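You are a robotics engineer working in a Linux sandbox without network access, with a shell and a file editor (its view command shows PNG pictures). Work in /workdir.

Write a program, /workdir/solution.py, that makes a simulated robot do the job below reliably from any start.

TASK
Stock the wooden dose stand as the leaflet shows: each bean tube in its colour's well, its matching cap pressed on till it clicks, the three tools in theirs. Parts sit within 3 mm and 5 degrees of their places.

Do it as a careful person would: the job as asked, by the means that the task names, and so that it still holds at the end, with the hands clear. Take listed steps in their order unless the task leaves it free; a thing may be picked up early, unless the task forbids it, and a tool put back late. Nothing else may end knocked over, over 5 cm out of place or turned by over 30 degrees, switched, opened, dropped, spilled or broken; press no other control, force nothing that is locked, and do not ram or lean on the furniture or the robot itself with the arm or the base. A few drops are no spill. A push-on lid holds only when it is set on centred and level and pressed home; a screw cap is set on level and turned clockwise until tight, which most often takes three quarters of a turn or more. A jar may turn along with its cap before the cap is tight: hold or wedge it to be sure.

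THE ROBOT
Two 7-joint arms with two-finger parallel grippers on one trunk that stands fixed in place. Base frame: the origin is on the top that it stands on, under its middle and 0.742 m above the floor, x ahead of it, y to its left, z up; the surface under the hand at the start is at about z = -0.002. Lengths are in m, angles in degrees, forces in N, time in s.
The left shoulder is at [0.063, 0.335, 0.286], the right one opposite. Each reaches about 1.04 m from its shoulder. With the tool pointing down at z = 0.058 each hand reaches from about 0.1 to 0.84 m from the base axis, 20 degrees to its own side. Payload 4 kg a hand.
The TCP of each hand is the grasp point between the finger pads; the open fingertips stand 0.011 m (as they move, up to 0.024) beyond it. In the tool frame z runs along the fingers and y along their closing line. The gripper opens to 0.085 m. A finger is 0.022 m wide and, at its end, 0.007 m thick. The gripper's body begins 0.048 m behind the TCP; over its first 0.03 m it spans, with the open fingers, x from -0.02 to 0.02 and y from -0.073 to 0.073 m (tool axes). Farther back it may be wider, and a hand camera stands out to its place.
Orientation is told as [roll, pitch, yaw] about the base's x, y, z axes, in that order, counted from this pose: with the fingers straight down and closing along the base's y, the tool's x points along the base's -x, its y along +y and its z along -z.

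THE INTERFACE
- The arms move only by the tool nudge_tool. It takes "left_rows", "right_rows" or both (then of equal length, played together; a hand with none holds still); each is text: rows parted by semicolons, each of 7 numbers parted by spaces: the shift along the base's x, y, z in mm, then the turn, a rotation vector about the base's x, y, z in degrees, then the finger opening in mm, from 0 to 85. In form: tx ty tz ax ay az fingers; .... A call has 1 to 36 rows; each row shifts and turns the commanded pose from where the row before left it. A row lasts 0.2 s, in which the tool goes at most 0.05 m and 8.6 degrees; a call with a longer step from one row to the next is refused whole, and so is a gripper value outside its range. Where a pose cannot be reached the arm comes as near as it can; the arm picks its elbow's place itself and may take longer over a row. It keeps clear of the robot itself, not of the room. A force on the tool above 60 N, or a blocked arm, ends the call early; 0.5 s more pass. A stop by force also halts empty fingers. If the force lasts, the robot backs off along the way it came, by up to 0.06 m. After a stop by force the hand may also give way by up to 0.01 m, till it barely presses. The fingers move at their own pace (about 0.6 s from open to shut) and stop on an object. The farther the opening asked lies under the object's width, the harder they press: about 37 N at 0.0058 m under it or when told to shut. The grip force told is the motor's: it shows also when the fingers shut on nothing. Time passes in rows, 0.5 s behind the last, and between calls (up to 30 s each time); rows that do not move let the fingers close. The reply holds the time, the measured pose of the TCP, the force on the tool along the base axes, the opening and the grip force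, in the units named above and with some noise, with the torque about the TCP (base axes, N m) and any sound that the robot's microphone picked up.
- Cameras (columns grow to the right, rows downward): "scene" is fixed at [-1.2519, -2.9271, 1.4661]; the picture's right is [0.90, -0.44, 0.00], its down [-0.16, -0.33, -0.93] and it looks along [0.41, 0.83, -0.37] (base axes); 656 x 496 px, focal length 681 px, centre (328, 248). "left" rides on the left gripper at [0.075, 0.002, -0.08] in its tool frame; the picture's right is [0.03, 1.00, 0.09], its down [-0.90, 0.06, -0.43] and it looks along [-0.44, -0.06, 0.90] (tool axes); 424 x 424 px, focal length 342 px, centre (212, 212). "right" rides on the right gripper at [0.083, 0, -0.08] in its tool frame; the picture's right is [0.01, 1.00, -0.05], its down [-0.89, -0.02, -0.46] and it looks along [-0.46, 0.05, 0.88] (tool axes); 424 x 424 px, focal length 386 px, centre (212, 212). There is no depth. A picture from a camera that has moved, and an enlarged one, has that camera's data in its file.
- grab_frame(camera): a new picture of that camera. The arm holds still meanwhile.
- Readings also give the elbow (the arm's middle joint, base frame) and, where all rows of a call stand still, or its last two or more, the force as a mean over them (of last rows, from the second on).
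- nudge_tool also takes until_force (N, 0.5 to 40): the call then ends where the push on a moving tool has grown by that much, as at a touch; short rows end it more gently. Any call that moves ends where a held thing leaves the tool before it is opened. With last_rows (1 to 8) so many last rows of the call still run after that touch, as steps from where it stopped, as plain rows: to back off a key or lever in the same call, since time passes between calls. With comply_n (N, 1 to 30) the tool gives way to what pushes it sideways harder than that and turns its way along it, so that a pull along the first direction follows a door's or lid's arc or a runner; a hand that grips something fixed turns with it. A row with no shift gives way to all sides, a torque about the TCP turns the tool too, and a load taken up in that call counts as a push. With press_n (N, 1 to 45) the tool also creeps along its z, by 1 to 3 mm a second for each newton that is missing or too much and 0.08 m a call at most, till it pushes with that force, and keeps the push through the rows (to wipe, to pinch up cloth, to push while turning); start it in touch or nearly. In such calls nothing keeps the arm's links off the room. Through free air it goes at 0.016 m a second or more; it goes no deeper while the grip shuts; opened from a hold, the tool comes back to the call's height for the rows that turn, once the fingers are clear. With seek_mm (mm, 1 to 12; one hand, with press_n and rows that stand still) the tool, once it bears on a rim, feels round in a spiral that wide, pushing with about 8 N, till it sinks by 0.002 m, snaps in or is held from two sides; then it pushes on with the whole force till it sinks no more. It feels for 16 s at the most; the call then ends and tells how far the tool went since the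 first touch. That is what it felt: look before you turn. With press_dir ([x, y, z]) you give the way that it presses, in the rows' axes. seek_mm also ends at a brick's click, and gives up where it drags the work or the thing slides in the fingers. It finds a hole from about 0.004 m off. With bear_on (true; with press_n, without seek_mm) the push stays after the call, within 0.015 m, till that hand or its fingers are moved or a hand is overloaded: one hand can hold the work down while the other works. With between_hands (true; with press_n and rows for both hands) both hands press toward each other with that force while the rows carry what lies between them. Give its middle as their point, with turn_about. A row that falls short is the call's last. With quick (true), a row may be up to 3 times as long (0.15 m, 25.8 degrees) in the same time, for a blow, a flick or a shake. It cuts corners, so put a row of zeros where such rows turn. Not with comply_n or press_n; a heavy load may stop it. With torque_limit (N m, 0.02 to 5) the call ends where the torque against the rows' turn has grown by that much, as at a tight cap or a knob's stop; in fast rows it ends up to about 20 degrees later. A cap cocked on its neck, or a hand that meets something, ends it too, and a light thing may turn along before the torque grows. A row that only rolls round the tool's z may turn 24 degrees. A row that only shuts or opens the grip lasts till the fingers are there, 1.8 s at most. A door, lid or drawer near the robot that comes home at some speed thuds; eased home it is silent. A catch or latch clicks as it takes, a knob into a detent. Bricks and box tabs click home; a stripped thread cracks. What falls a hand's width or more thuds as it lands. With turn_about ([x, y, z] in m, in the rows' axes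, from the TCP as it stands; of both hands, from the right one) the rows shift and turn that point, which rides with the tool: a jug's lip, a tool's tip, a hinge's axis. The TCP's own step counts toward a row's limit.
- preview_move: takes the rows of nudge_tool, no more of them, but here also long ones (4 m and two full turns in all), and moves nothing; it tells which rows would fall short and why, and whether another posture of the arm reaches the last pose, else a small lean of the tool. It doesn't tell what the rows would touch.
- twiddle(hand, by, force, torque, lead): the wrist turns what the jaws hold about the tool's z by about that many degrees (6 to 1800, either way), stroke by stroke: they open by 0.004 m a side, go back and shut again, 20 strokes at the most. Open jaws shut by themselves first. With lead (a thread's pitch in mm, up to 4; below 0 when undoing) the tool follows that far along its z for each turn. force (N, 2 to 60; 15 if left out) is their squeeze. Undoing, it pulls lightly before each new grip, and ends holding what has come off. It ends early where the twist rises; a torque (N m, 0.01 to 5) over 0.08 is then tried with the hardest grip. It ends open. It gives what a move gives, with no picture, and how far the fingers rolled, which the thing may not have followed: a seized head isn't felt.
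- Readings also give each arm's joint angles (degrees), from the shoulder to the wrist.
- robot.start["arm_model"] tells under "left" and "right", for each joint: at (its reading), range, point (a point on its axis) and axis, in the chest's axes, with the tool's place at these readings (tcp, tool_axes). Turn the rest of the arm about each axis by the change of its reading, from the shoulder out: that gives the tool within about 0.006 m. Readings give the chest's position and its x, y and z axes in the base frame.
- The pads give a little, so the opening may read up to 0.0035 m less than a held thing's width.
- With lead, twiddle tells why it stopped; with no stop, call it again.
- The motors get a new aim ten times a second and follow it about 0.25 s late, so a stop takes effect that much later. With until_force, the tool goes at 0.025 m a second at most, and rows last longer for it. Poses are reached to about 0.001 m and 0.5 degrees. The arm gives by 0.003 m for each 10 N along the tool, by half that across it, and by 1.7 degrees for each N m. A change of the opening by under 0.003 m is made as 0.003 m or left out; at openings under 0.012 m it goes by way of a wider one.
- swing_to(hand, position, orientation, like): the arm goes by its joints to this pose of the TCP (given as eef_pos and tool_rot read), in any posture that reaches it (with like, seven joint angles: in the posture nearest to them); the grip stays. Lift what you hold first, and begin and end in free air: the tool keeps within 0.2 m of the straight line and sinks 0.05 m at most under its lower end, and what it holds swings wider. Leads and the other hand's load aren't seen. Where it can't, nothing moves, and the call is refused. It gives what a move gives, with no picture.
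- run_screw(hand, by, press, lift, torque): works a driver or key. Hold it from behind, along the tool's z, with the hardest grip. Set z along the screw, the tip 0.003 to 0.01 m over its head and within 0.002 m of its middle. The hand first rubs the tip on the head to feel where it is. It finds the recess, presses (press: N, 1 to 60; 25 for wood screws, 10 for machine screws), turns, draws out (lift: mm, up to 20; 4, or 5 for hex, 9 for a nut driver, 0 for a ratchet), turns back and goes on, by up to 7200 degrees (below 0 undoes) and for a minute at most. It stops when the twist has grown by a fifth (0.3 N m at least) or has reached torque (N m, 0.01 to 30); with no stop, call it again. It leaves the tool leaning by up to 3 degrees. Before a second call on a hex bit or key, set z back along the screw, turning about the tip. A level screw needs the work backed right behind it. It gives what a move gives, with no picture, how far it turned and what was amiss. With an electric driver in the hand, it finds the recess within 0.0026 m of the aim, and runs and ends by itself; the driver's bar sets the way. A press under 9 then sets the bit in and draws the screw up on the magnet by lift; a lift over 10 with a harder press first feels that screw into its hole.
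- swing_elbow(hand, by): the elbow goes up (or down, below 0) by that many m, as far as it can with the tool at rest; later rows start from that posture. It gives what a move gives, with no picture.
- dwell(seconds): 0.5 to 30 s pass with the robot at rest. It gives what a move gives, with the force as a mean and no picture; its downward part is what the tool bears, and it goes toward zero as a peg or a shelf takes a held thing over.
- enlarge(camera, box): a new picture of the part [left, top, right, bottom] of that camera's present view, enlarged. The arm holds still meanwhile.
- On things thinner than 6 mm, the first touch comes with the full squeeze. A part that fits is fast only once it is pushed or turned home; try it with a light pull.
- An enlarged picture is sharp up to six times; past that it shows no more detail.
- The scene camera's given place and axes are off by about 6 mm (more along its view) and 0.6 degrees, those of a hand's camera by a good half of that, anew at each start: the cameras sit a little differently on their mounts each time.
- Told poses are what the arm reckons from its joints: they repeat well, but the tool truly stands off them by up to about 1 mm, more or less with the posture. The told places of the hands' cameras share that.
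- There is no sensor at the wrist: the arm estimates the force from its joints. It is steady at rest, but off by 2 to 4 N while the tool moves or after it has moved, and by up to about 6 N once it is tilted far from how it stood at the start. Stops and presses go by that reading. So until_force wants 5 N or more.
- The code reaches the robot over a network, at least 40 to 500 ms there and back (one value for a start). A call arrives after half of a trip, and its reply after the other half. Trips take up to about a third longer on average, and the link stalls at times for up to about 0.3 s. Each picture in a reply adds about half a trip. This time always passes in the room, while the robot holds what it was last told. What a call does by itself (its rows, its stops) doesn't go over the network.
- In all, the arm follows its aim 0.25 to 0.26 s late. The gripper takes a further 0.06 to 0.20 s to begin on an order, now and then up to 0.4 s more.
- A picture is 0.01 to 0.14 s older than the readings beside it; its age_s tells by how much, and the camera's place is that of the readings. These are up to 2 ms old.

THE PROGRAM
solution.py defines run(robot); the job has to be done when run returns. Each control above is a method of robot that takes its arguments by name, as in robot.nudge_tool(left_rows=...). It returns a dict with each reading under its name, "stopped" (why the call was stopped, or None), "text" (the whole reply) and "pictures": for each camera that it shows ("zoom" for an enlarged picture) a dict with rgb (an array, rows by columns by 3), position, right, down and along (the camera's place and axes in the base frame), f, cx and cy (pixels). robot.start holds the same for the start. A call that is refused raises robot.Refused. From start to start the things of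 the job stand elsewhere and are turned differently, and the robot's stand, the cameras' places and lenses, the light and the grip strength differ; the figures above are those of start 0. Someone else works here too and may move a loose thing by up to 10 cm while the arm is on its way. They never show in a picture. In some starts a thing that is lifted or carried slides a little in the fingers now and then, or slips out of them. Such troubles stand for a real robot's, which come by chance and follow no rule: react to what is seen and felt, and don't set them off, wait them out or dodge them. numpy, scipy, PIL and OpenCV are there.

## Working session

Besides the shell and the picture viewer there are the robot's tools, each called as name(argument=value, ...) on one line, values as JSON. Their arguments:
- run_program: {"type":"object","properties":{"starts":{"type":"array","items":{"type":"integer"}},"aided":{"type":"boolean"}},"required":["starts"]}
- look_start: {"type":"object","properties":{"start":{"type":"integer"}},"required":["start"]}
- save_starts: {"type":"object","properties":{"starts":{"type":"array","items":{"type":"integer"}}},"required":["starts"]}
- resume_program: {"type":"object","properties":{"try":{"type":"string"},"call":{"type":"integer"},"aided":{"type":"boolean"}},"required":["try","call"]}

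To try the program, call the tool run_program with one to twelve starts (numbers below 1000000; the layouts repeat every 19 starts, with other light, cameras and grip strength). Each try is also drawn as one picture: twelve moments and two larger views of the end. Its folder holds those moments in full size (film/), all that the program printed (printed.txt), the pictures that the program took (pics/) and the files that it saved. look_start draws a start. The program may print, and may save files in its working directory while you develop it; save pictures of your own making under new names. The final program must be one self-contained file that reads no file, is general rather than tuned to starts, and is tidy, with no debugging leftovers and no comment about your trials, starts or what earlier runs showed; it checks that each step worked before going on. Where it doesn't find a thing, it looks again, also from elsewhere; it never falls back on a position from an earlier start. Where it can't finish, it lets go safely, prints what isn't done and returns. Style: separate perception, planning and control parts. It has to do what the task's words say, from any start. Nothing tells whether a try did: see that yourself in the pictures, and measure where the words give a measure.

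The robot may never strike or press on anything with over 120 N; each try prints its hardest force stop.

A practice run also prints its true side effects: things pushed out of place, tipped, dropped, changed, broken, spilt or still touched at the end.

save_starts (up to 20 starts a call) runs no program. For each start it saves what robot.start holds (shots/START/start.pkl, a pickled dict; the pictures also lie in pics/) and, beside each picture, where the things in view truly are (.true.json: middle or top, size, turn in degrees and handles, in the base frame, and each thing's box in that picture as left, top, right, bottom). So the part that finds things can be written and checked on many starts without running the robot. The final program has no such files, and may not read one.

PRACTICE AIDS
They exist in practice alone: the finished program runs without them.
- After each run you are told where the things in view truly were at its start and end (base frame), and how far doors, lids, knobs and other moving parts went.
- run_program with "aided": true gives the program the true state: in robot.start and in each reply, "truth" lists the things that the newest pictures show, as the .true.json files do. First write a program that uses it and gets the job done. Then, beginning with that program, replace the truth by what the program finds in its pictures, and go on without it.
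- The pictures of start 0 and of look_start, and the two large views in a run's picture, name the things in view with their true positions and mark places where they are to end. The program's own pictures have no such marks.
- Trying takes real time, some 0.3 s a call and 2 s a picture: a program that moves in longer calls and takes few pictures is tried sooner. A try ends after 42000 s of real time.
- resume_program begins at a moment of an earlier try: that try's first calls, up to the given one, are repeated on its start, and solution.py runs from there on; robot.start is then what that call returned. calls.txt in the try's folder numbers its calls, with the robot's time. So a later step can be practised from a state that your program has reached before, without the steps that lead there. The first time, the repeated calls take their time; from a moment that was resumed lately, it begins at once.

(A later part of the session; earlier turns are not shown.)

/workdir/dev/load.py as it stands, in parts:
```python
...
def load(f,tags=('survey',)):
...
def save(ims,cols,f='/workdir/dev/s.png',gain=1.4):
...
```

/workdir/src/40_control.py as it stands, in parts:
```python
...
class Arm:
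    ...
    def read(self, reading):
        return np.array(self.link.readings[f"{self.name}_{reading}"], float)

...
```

```bash
cd /workdir && cat dev/load.py dev/phys_run.py dev/ed.py dev/lg.sh; df -h /workdir | tail -1; free -m; du -sh runs/*
```

```text
import glob,pickle,sys,time,os,warnings
for _f in sorted(glob.glob('/workdir/src/*.py')): exec(compile(open(_f).read(),_f,'exec'))
np.set_printoptions(suppress=True,linewidth=200)
NAMES={TUBE:'bean tube',CAP:'tube cap',MISTER:'bean mister',BRUSH:'grinder brush',FUNNEL:'dosing funnel'}
SETS=sorted(glob.glob('/workdir/runs/009_*/survey.pkl')+glob.glob('/workdir/runs/01[34]_*/survey.pkl'))
def load(f,tags=('survey',)):
    d=pickle.load(open(f,'rb')); st=d['start']
    d['mounts']={h:np.linalg.inv(frame(Rotation.from_euler('xyz',st[h+'_tool_rot'],degrees=True).as_matrix()@FINGERS_DOWN,st[h+'_eef_pos']))@camera_pose(st['pictures'][h]) for h in HANDS}
    d['err']={h:frame() for h in HANDS}
    g=lambda n:min([t for t in d['truth'] if t['name']==n],key=lambda t:t['centre'][2]); tt=[g(n) for n in NAMES.values()]
    c=f[:-4]+'.cal'
    if not os.path.exists(c):
        views=[view_of(d,v) for v in d['views'] if v.get('tag','survey')=='survey']
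        floor=np.mean([[t['foot_top_z'][0],t['centre'][2]-t['size'][2]/2,t['foot_top_z'][1]-t['size'][2]] for t in (tt[0],tt[1],tt[4])])
        s=find_stand(views); s.pose[2,3]=d['stand'][0][2,3] if 'stand' in d else floor+0.0412*tt[0]['size'][2]/0.1005
        s,err=calibrate(views,s); pickle.dump((s.pose,s.scale,err),open(c,'wb'))
    p,sc,d['err']=pickle.load(open(c,'rb')); d['stand']=Stand(p,sc)
    return d,[view_of(d,v) for v in d['views'] if v.get('tag','survey') in tags]
def view_of(d,v,fine=False):
    w=View(join_quarters(v['pics'][0],v['pics'][1:]) if fine else v['pics'][0],v['hand'],d['mounts'][v['hand']],min(v.get('width',0.085),0.085)); w.pose=w.told@d['err'][v['hand']]; w.rec=v
    return w
def mosaic(views,z,step=0.002):
    xs=np.arange(0.9,-0.1,-step); ys=np.arange(0.7,-0.65,-step)
    return np.nan_to_num(overlay(views,lattice(xs,ys,[z]).reshape(len(xs),len(ys),3)))
def mpx(p,step=0.002): return np.stack([(0.7-p[...,1])/step,(0.9-p[...,0])/step],-1)
def dots(im,uv,col=(0,255,0),r=0):
    for u,v in np.round(uv).reshape(-1,2).astype(int): cv2.circle(im,(int(u),int(v)),r,col,-1)
    return im
def save(ims,cols,f='/workdir/dev/s.png',gain=1.4):
    ims=[np.clip(i*float(gain),0,255).astype(np.uint8) for i in ims]
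    ims=[np.dstack([i]*3) if i.ndim==2 else i for i in ims]
    H=max(i.shape[0] for i in ims); W=max(i.shape[1] for i in ims)
    ims=[np.pad(i,((0,H-i.shape[0]),(0,W-i.shape[1]),(0,0))) for i in ims]
    while len(ims)%cols: ims.append(ims[0]*0)
    if os.path.exists(f): os.remove(f)
    cv2.imwrite(f,np.vstack([np.hstack(ims[i:i+cols]) for i in range(0,len(ims),cols)])[...,::-1])
import sys,pickle,time
def run(robot):
    sys.stdout=open('log.txt','w',buffering=1); np.set_printoptions(suppress=True,linewidth=200,precision=4)
    link=Link(robot); arms={h:Arm(link,h) for h in HANDS}; rec=[]; truth={}
    def show(a,m,s=None):
        L=link.readings; extra=[l for l in L['text'].split('\n') if not l.startswith(('left_','right_','chest','time_s'))]
        print('  ',m,L['time_s'],a.read('eef_pos'),'F',a.read('contact_force'),'w',a.read('width'),a.read('grip_force'),s,str(extra)[:200])
    def go(a,c):
        s=a.follow(a.reach.sweep([a.coordinates,c])); a.raise_elbow()
        if s: print('STOP',s)
    def snap(a,tag,boxes=([0,0,424,424],[0,0,212,212],[212,0,424,212],[0,212,212,424],[212,212,424,424])):
        a.rest(1); ps=[]
        for box in boxes:
            r=robot.enlarge(camera=a.name,box=box); ps.append(r['pictures']['zoom'])
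            if len(ps)==1: T=r['truth']
        rec.append(dict(hand=a.name,pose=a.pose,pics=ps,truth=T,tag=tag,width=float(a.read('width'))))
        return T
    park={h:np.array([-s*16*DEG,0.30,0.71,np.pi,55*DEG]) for h,s in zip(HANDS,(1,-1))}
    for h in ('right','left'):
        a=arms[h]; c=a.coordinates; c2=c.copy(); c2[2]=0.38; a.follow(a.reach.sweep([c,c2]))
        go(a,a.reach.coordinates(tool_pose([0.33,0.2*np.sign(a.reach.foot[1]),0.39],90*DEG*np.sign(a.reach.foot[1]))))
        go(a,park[h]); print(h,a.read('joint angles'),a.reach.slack(a.aim)/DEG)
    for h,s in zip(HANDS,(1,-1)):
        a=arms[h]; go(a,np.r_[park[h][:2],0.595,np.pi,17*DEG]); snap(a,'park')
        for x,y,z,yaw,tilt in [(0.45,0.17,0.42,90,8),(0.24,0.14,0.42,90,8),(0.35,0.22,0.42,180,8),(0.38,0.18,0.42,265,8),(0.31,0.0,0.24,270,0),(0.30,0.0,0.24,180,-15),(0.31,0.0,0.24,90,15),(0.32,0.0,0.24,0,0)]:
            go(a,a.reach.coordinates(tool_pose([x,s*y,z],s*yaw*DEG,tilt*DEG)))
            for t in snap(a,'survey'): truth[(t['name'],round(t['centre'][0]*1000),round(t['centre'][1]*1000))]=t
        go(a,park[h])
    T=list(truth.values()); by=lambda n:[t for t in T if t['name']==n]
    mount={h:np.linalg.inv(r['pose'])@camera_pose(r['pics'][0]) for r in rec for h in [r['hand']]}
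    views=[View(join_quarters(r['pics'][0],r['pics'][1:]),r['hand'],mount[r['hand']],0.085) for r in rec]
    stand=find_stand(views); zs=[]
    for h in HANDS:
        a=arms[h]; a.opening=0; g=tool_pose((stand.wells[7]+stand.wells[8])/2+finger_reach(0)*UP,np.pi)
        go(a,a.reach.coordinates(shifted(g,0.2*UP))); a.slide(shifted(g,0.02*UP),0.04); a.rest(3); show(a,'before')
        s=a.slide(shifted(g,-0.02*UP),0.002,until_force=6); show(a,'touch',s); a.rest(3); show(a,'rest'); zs.append(a.pose[2,3]-finger_reach(0))
        a.slide(shifted(g,0.2*UP),0.04); a.opening=0.085; go(a,park[h])
    stand.pose[2,3]=np.mean(zs); stand,err=calibrate(views,stand); sc=stand.scale; print(zs,stand,by('dose stand'),by('tube cap')[0])
    floor=stand.table_height
    names={TUBE:'bean tube',CAP:'tube cap',MISTER:'bean mister',BRUSH:'grinder brush',FUNNEL:'dosing funnel'}
    mk=lambda sh,t:Part(sh,sc,np.r_[t['centre'][:2],t['foot_top_z'][0]],UP)
    parts={}
    ref=unit(np.array([[170,35,35],[220,100,30],[220,180,25],[40,120,55],[30,80,170],[95,50,150],[200,200,200.]]))
    for sh in (TUBE,CAP):
        P=[mk(sh,t) for t in by(names[sh])]; C=[]
        for p in P:
            cs=[]
            for v in views:
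                q=p.top[None] if sh is CAP else p.at(0.048)+0.0135*heading(bearing(v.eye-p.foot)+np.array([-0.4,0,0.4]))
                cs+=list(v.colours(q)[v.shows(q)])
            C.append(np.percentile(angle_between(np.array(cs)[:,None],ref),40,axis=0))
        for i,j in zip(*linear_sum_assignment(np.array(C))): P[i].well=j; parts[sh,j]=P[i]
    for sh,j in ((MISTER,7),(BRUSH,8),(FUNNEL,9)): parts[sh,j]=mk(sh,by(names[sh])[0])
    LF={(0.4397, 0.3192): {'centre': [0.627, -0.038, 0.13], 'size': [0.426, 0.195, 0.269], 'yaw': -90.0}, (0.3311, 0.3194): {'centre': [0.568, -0.044, 0.12], 'size': [0.4, 0.183, 0.253], 'yaw': -87.0}, (0.5422, 0.4458): {'centre': [0.626, 0.067, 0.138], 'size': [0.447, 0.205, 0.283], 'yaw': -79.0}, (0.5011, 0.3763): {'centre': [0.564, -0.016, 0.123], 'size': [0.412, 0.189, 0.26], 'yaw': -87.0}, (0.4287, 0.1654): {'centre': [0.534, -0.12, 0.128], 'size': [0.428, 0.196, 0.271], 'yaw': -95.0}, (0.4932, 0.2277): {'centre': [0.587, -0.052, 0.135], 'size': [0.436, 0.2, 0.275], 'yaw': -91.0}, (0.386, 0.2506): {'centre': [0.633, -0.067, 0.122], 'size': [0.394, 0.18, 0.249], 'yaw': -93.0}, (0.4715, 0.2711): {'centre': [0.54, -0.02, 0.138], 'size': [0.439, 0.201, 0.277], 'yaw': -91.0}, (0.3592, 0.2862): {'centre': [0.574, -0.092, 0.138], 'size': [0.452, 0.207, 0.285], 'yaw': -96.0}}; lf=(by('leaflet') or [t for t in robot.start['truth'] if t['name']=='leaflet'] or [LF[min(LF,key=lambda k:norm(np.array(k)-robot.start['left_eef_pos'][:2]))]])[0]; L=frame(turned((lf['yaw']+90)*DEG),np.r_[lf['centre'][:2],floor]); w,dp,hh=lf['size']
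    L=L@frame(turned(0,np.arctan2(0.13,hh)),(-dp/2-0.005,0,0))
    fixtures=[*MAST,Block(L,(0,-w/2,0),(0.06,w/2,hh*1.14)),Block(frame(),(-1,max(0.425,max(p.foot[1] for p in parts.values())+0.06),-1),(2,2,2)),Block(frame(),(max(0.69,max(p.foot[0] for p in parts.values())+0.06),-2,-1),(2,2,2))]
    for n in ('copper hopper',):
        for t in by(n): fixtures.append(Rod(np.r_[t['centre'][:2],0],np.r_[t['centre'][:2],0.07],0.047))
    def travel(a,pose,hull,obs):
        r=plan_route(a.reach,a.coordinates,a.reach.coordinates(pose),hull,obs)
        if r is None: raise Setback('no route')
        s=a.follow(r); print('   route',len(r),'zmax %.3f'%r[:,2,3].max(),'elbow %.3f'%norm(a.read("elbow") - a.reach.elbow(a.pose)))
        if s: show(a,'travel',s); raise Setback(s)
    def near(TT,sh,pt):
        c=[t for t in TT if t['name']==names[sh]]
        return min(c,key=lambda t:norm(np.array(t['centre'])-pt)) if c else None
    order=[(TUBE,i) for i in range(5)]+[(CAP,i) for i in range(5)]+[(TUBE,5),(TUBE,6),(CAP,5),(CAP,6),(FUNNEL,9),(BRUSH,8),(MISTER,7)]
    last=None; done=set()
    for sh,j in order:
        if (sh,j) not in parts or sh is CAP and (TUBE,j) not in done: continue
        p=parts[sh,j]; a=arms['right' if sh is CAP else 'left']; b=arms['left' if sh is CAP else 'right']; print('==',sh.name,j,p.foot); tag=f'{sh.name}{j}'
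        try:
            if last is b:
                travel(b,b.reach.pose(park[b.name]),hand_hull(0.05),[*fixtures,*a.reach.body(a.pose,a.read('elbow'))]); b.raise_elbow()
            last=a
            obs=[stand.block,*fixtures,*[q.rod for q in parts.values() if q is not p],*b.reach.body(b.pose,b.read('elbow'))]
            for k in range(3):
                t0=time.time(); G=plan_picks(a.reach,p,obs,floor)
                if not G: raise Setback('no grasp')
                g=G[0]; print('   grasp',np.array(yaw_and_tilt(g.pose))/DEG,g.merit,time.time()-t0)
                a.opening=g.opening; travel(a,g.above,hand_hull(round(g.opening,3)),obs+[p.rod])
                t=near(snap(a,tag+' hover'),sh,p.middle)
                if t and t['tilt']>20: raise Setback('lying')
                if t and norm(np.array(t['centre'][:2])-p.foot[:2])>0.002: print('   MOVED',t); p.foot=mk(sh,t).foot
                else: break
            s=a.slide(g.pose,0.005,until_force=8); t=near(snap(a,tag+' down'),sh,p.middle); show(a,'down',s); print('    ',t)
            a.set_fingers(0); show(a,'grip'); held=p.moved(np.linalg.inv(a.pose))
            s=a.slide(shifted(g.pose,0.05*UP)); show(a,'lift',s)
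            if s: raise Setback(s)
            foot=stand.wells[j]-0.028*sc*UP+(0.091*sc*UP if sh is CAP else 0)
            obs2=obs if sh is not CAP else [stand.block,*fixtures,*[q.rod for q in parts.values() if q is not p and q is not parts[TUBE,j]],*b.reach.body(b.pose,b.read('elbow'))]
            S=plan_settings(a.reach,held,foot,0.02 if sh is CAP else 0.04,obs2,floor)
            if not S: raise Setback('no setting')
            g=S[0]; print('   set',np.array(yaw_and_tilt(g.pose))/DEG,g.merit)
            travel(a,g.above,hand_hull(round(p.grip_width,3))+part_hull(held),obs)
            TT=snap(a,tag+' over'); t=near(TT,sh,held.moved(a.pose).middle); err=np.array(t['centre'])-held.moved(a.pose).middle; print('   in hand err',err/MM,t['tilt'])
            if sh is CAP: tt=near(TT,TUBE,foot-0.04*UP); print('   tube off',(tt['centre'][:2]-foot[:2])/MM,tt['tilt'])
            s=a.slide(shifted(g.pose,-0.012*UP),0.003,until_force=8); show(a,'insert',s); print('   foot z',(held.moved(a.pose).foot[2]-floor)/MM)
            if sh is CAP: s=a.slide(shifted(a.aim,-0.012*UP),0.002,until_force=14); show(a,'push',s)
            snap(a,tag+' in')
            p.foot=held.moved(a.pose).foot
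            a.set_fingers(g.opening)
            if sh is CAP:
                a.slide(shifted(a.aim,0.03*UP)); a.set_fingers(0); q=tool_pose(foot+(0.0163*sc+finger_reach(0))*UP,yaw_and_tilt(a.aim)[0]); a.slide(shifted(q,0.01*UP))
                s=a.slide(shifted(q,-0.01*UP),0.002,until_force=8); show(a,'tip',s)
                for k in range(12):
                    a.slide(shifted(a.aim,-0.0025*UP))
                    if 'snap' in link.readings['text'] or a.read('contact_force')[2]>45: break
                show(a,'press')
            s=a.slide(shifted(a.aim,0.06*UP)); done.add((sh,j)); t=near(snap(a,tag+' after'),sh,p.middle); print('   END',(t['centre'][:2]-foot[:2])/MM,t['tilt'],(np.array(t['foot_top_z'])-floor)/MM,s)
        except Exception as e:
            print('   SETBACK',repr(e),e.__traceback__.tb_lineno); TT=snap(a,tag+' lost'); print('   LOST',[(t['name'],t['centre'],t['tilt']) for t in TT if t['tilt']>5])
            a.slide(shifted(a.aim,0.06*UP)); a.set_fingers(0.06); snap(a,tag+' lost2')
    try:
      for h,s in zip(HANDS,(1,-1)):
        a=arms[h]; a.opening=0.085
        if a.aim[2,3]<0.3: a.slide(shifted(a.aim,0.1*UP))
        for x,y,z,yaw,tilt in [(0.45,0.17,0.42,90,8),(0.24,0.14,0.42,90,8),(0.35,0.22,0.42,180,8),(0.38,0.18,0.42,265,8)]:
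            go(a,a.reach.coordinates(tool_pose([x,s*y,z],s*yaw*DEG,tilt*DEG))); snap(a,'final')
        go(a,park[h])
    except Exception as e: print(e)
    pickle.dump(dict(stand=(stand.pose,stand.scale),start=robot.start,views=rec,truth=T),open('survey.pkl','wb'))
import glob
def sub(a,b,f=None):
    fs=[x for x in ([f] if f else sorted(glob.glob('/workdir/src/*.py'))) if a in open(x).read()]
    assert len(fs)==1 and open(fs[0]).read().count(a)==1,('no unique match',a[:80],fs)
    s=open(fs[0]).read(); open(fs[0],'w').write(s.replace(a,b))
def between(a,b,new,f=None):
    """replace from start marker a (inclusive) to marker b (exclusive)"""
    fs=[x for x in ([f] if f else sorted(glob.glob('/workdir/src/*.py'))) if a in open(x).read()]
    assert len(fs)==1 and open(fs[0]).read().count(a)==1,('no unique match',a[:80],fs)
    s=open(fs[0]).read(); i=s.index(a); j=s.index(b,i+len(a)) if b else len(s)
    open(fs[0],'w').write(s[:i]+new+s[j:])
sed "s/\"[a-z]* joints allow[^\"]*\"//; s/stopped in row \([0-9]*\) ([a-z]* hand): the force on the tool changed by as much as was asked.*/FORCE\1/" $1
/dev/vda        252G  4.2G   78G   6% /
               total        used        free      shared  buff/cache   available
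Mem:            3984         331        3689          13         174        3652
Swap:              0           0           0
872K	runs/002_start1
12M	runs/003_start0
16M	runs/004_start0
15M	runs/006_start0
19M	runs/007_start0
79M	runs/008_start5
82M	runs/009_start0
81M	runs/009_start11
81M	runs/009_start12
81M	runs/009_start14
78M	runs/009_start16
80M	runs/009_start4
79M	runs/009_start5
76M	runs/009_start6
258M	runs/013_start0
292M	runs/014_start20
284M	runs/014_start21
3.3M	runs/014_start25
292M	runs/014_start28
271M	runs/014_start32
289M	runs/014_start33
276M	runs/014_start34
3.0M	runs/014_start35
4.1M	runs/015_start0
```

View /workdir/start0/pics/000_scene.png

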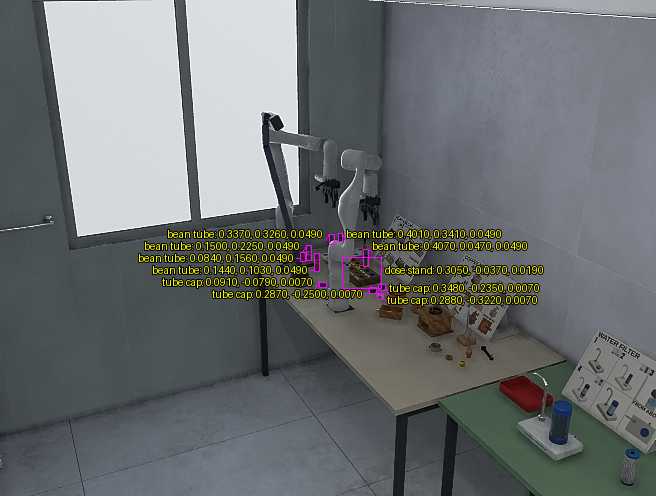

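```bash
cd /workdir && cat > /tmp/a.py <<'E'
exec(open('/workdir/dev/load.py').read())
d,V=load('/workdir/runs/014_start28/survey.pkl',('survey','park'))
print(len(V),[(v.hand,v.rec['tag']) for v in V])
print(sorted(set(v['tag'] for v in d['views'])))
print(d['views'][3]['truth'][0])
save([v.rgb for v in V[:5]+V[9:14]+V[5:7]],4,gain=1.2)
E
python3 /tmp/a.py
```

```text
18 [('left', 'park'), ('left', 'survey'), ('left', 'survey'), ('left', 'survey'), ('left', 'survey'), ('left', 'survey'), ('left', 'survey'), ('left', 'survey'), ('left', 'survey'), ('right', 'park'), ('right', 'survey'), ('right', 'survey'), ('right', 'survey'), ('right', 'survey'), ('right', 'survey'), ('right', 'survey'), ('right', 'survey'), ('right', 'survey')]
['brush8 after', 'brush8 down', 'brush8 hover', 'brush8 in', 'brush8 over', 'cap0 after', 'cap0 down', 'cap0 hover', 'cap0 in', 'cap0 over', 'cap1 after', 'cap1 down', 'cap1 hover', 'cap1 in', 'cap1 over', 'cap2 after', 'cap2 down', 'cap2 hover', 'cap2 in', 'cap2 over', 'cap3 after', 'cap3 down', 'cap3 hover', 'cap3 in', 'cap3 over', 'cap4 after', 'cap4 down', 'cap4 hover', 'cap4 in', 'cap4 over', 'cap5 after', 'cap5 down', 'cap5 hover', 'cap5 in', 'cap5 over', 'cap6 after', 'cap6 down', 'cap6 hover', 'cap6 in', 'cap6 over', 'final', 'funnel9 after', 'funnel9 down', 'funnel9 hover', 'funnel9 in', 'funnel9 over', 'mister7 after', 'mister7 down', 'mister7 hover', 'mister7 in', 'mister7 over', 'park', 'survey', 'tube0 after', 'tube0 down', 'tube0 hover', 'tube0 in', 'tube0 over', 'tube1 after', 'tube1 down', 'tube1 hover', 'tube1 in', 'tube1 over', 'tube2 after', 'tube2 down', 'tube2 hover', 'tube2 in', 'tube2 over', 'tube3 after', 'tube3 down', 'tube3 hover', 'tube3 in', 'tube3 over', 'tube4 after', 'tube4 down', 'tube4 hover', 'tube4 in', 'tube4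 over', 'tube5 after', 'tube5 down', 'tube5 hover', 'tube5 in', 'tube5 over', 'tube6 after', 'tube6 down', 'tube6 hover', 'tube6 in', 'tube6 over']
{'name': 'bean tube', 'centre': [0.363, 0.362, 0.042], 'size': [0.026, 0.026, 0.099], 'yaw': -139.0, 'tilt': 0, 'foot_top_z': [-0.007, 0.091]}
```

View /workdir/dev/s.png

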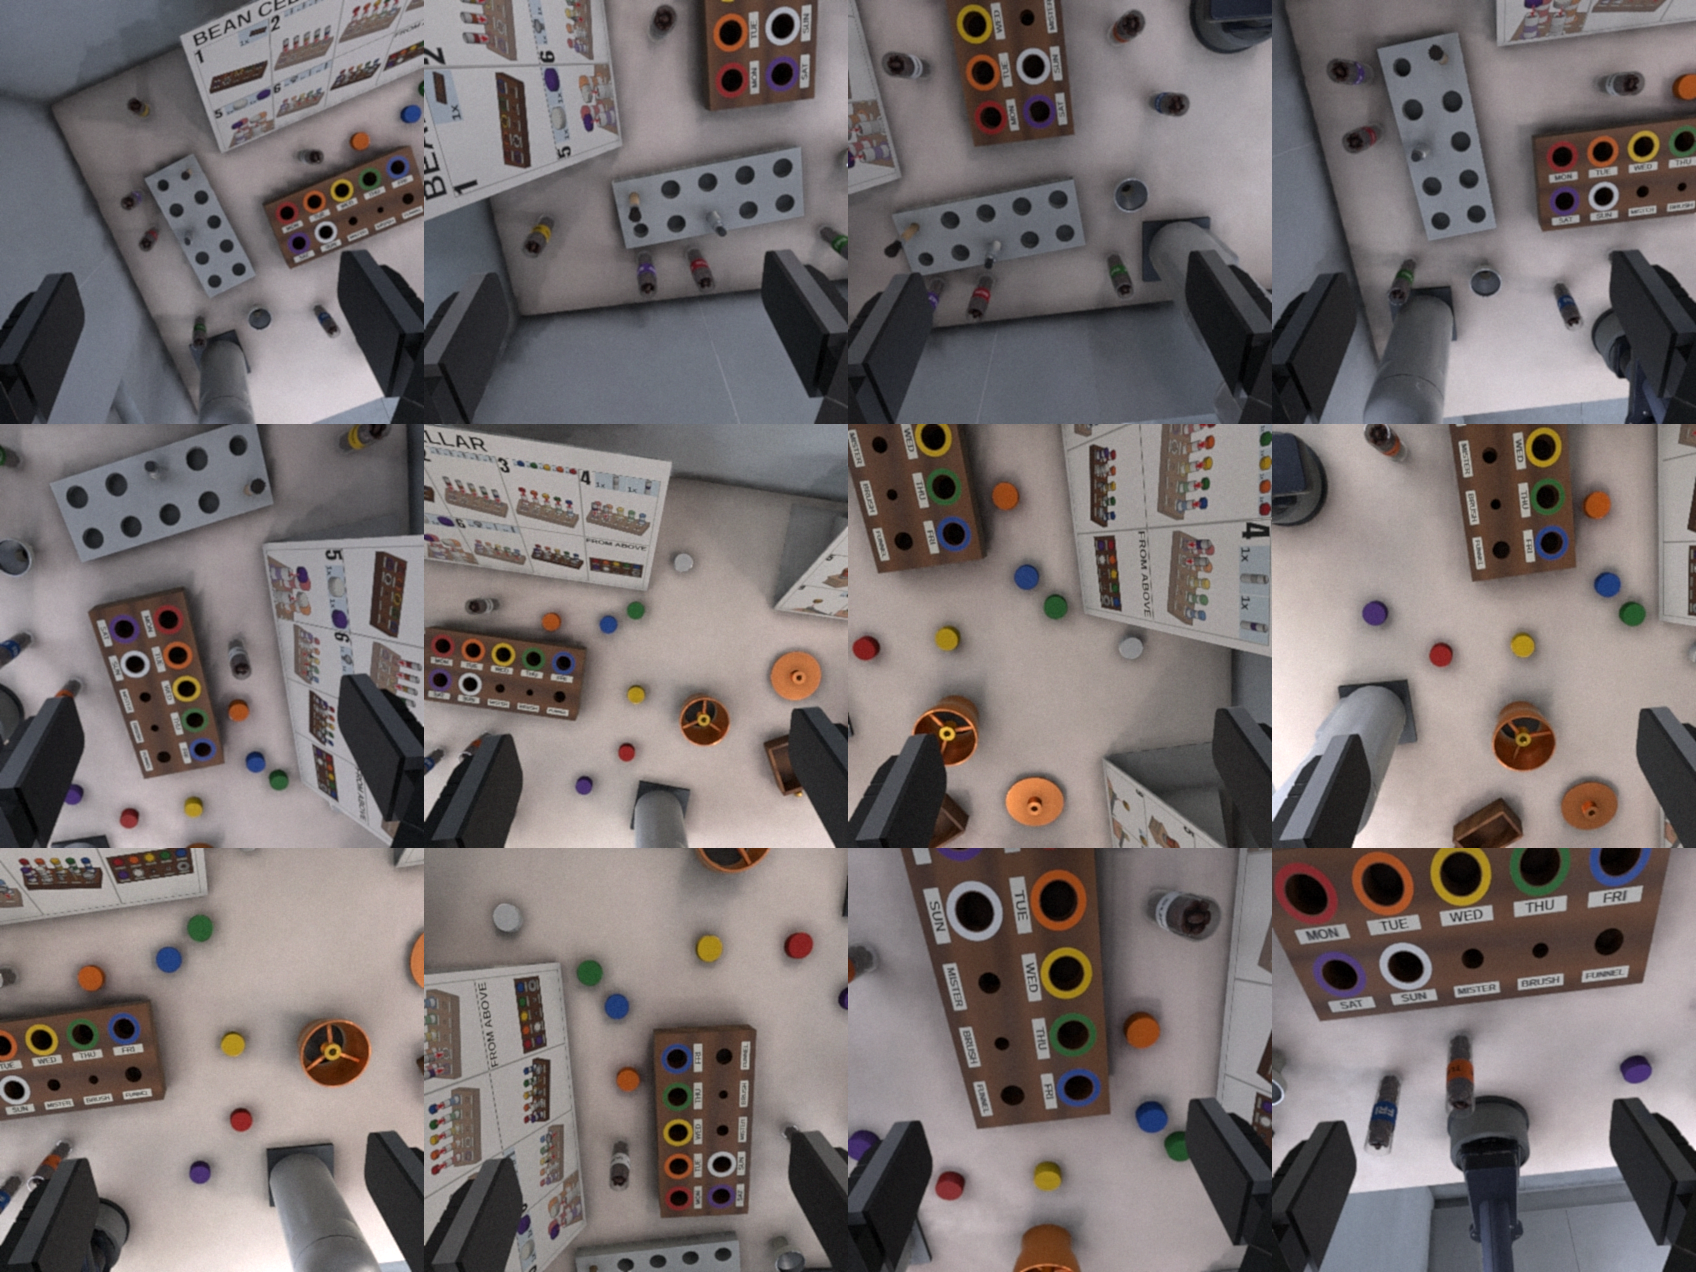

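```bash
cd /workdir && cat > /tmp/a.py <<'E'
exec(open('/workdir/dev/load.py').read())
tags=[f'{n} {s}' for n in ('tube6','cap6','funnel9','brush8','mister7') for s in ('hover','down','over','after')]
d,V=load('/workdir/runs/014_start28/survey.pkl',tags)
B={v.rec['tag']:v for v in V}
save([B[f'{n} {s}'].rgb for s in ('hover','down','over','after') for n in ('tube6','cap6','funnel9','brush8','mister7')],5,gain=1.2)
E
python3 /tmp/a.py
```

```text
(no output)
```

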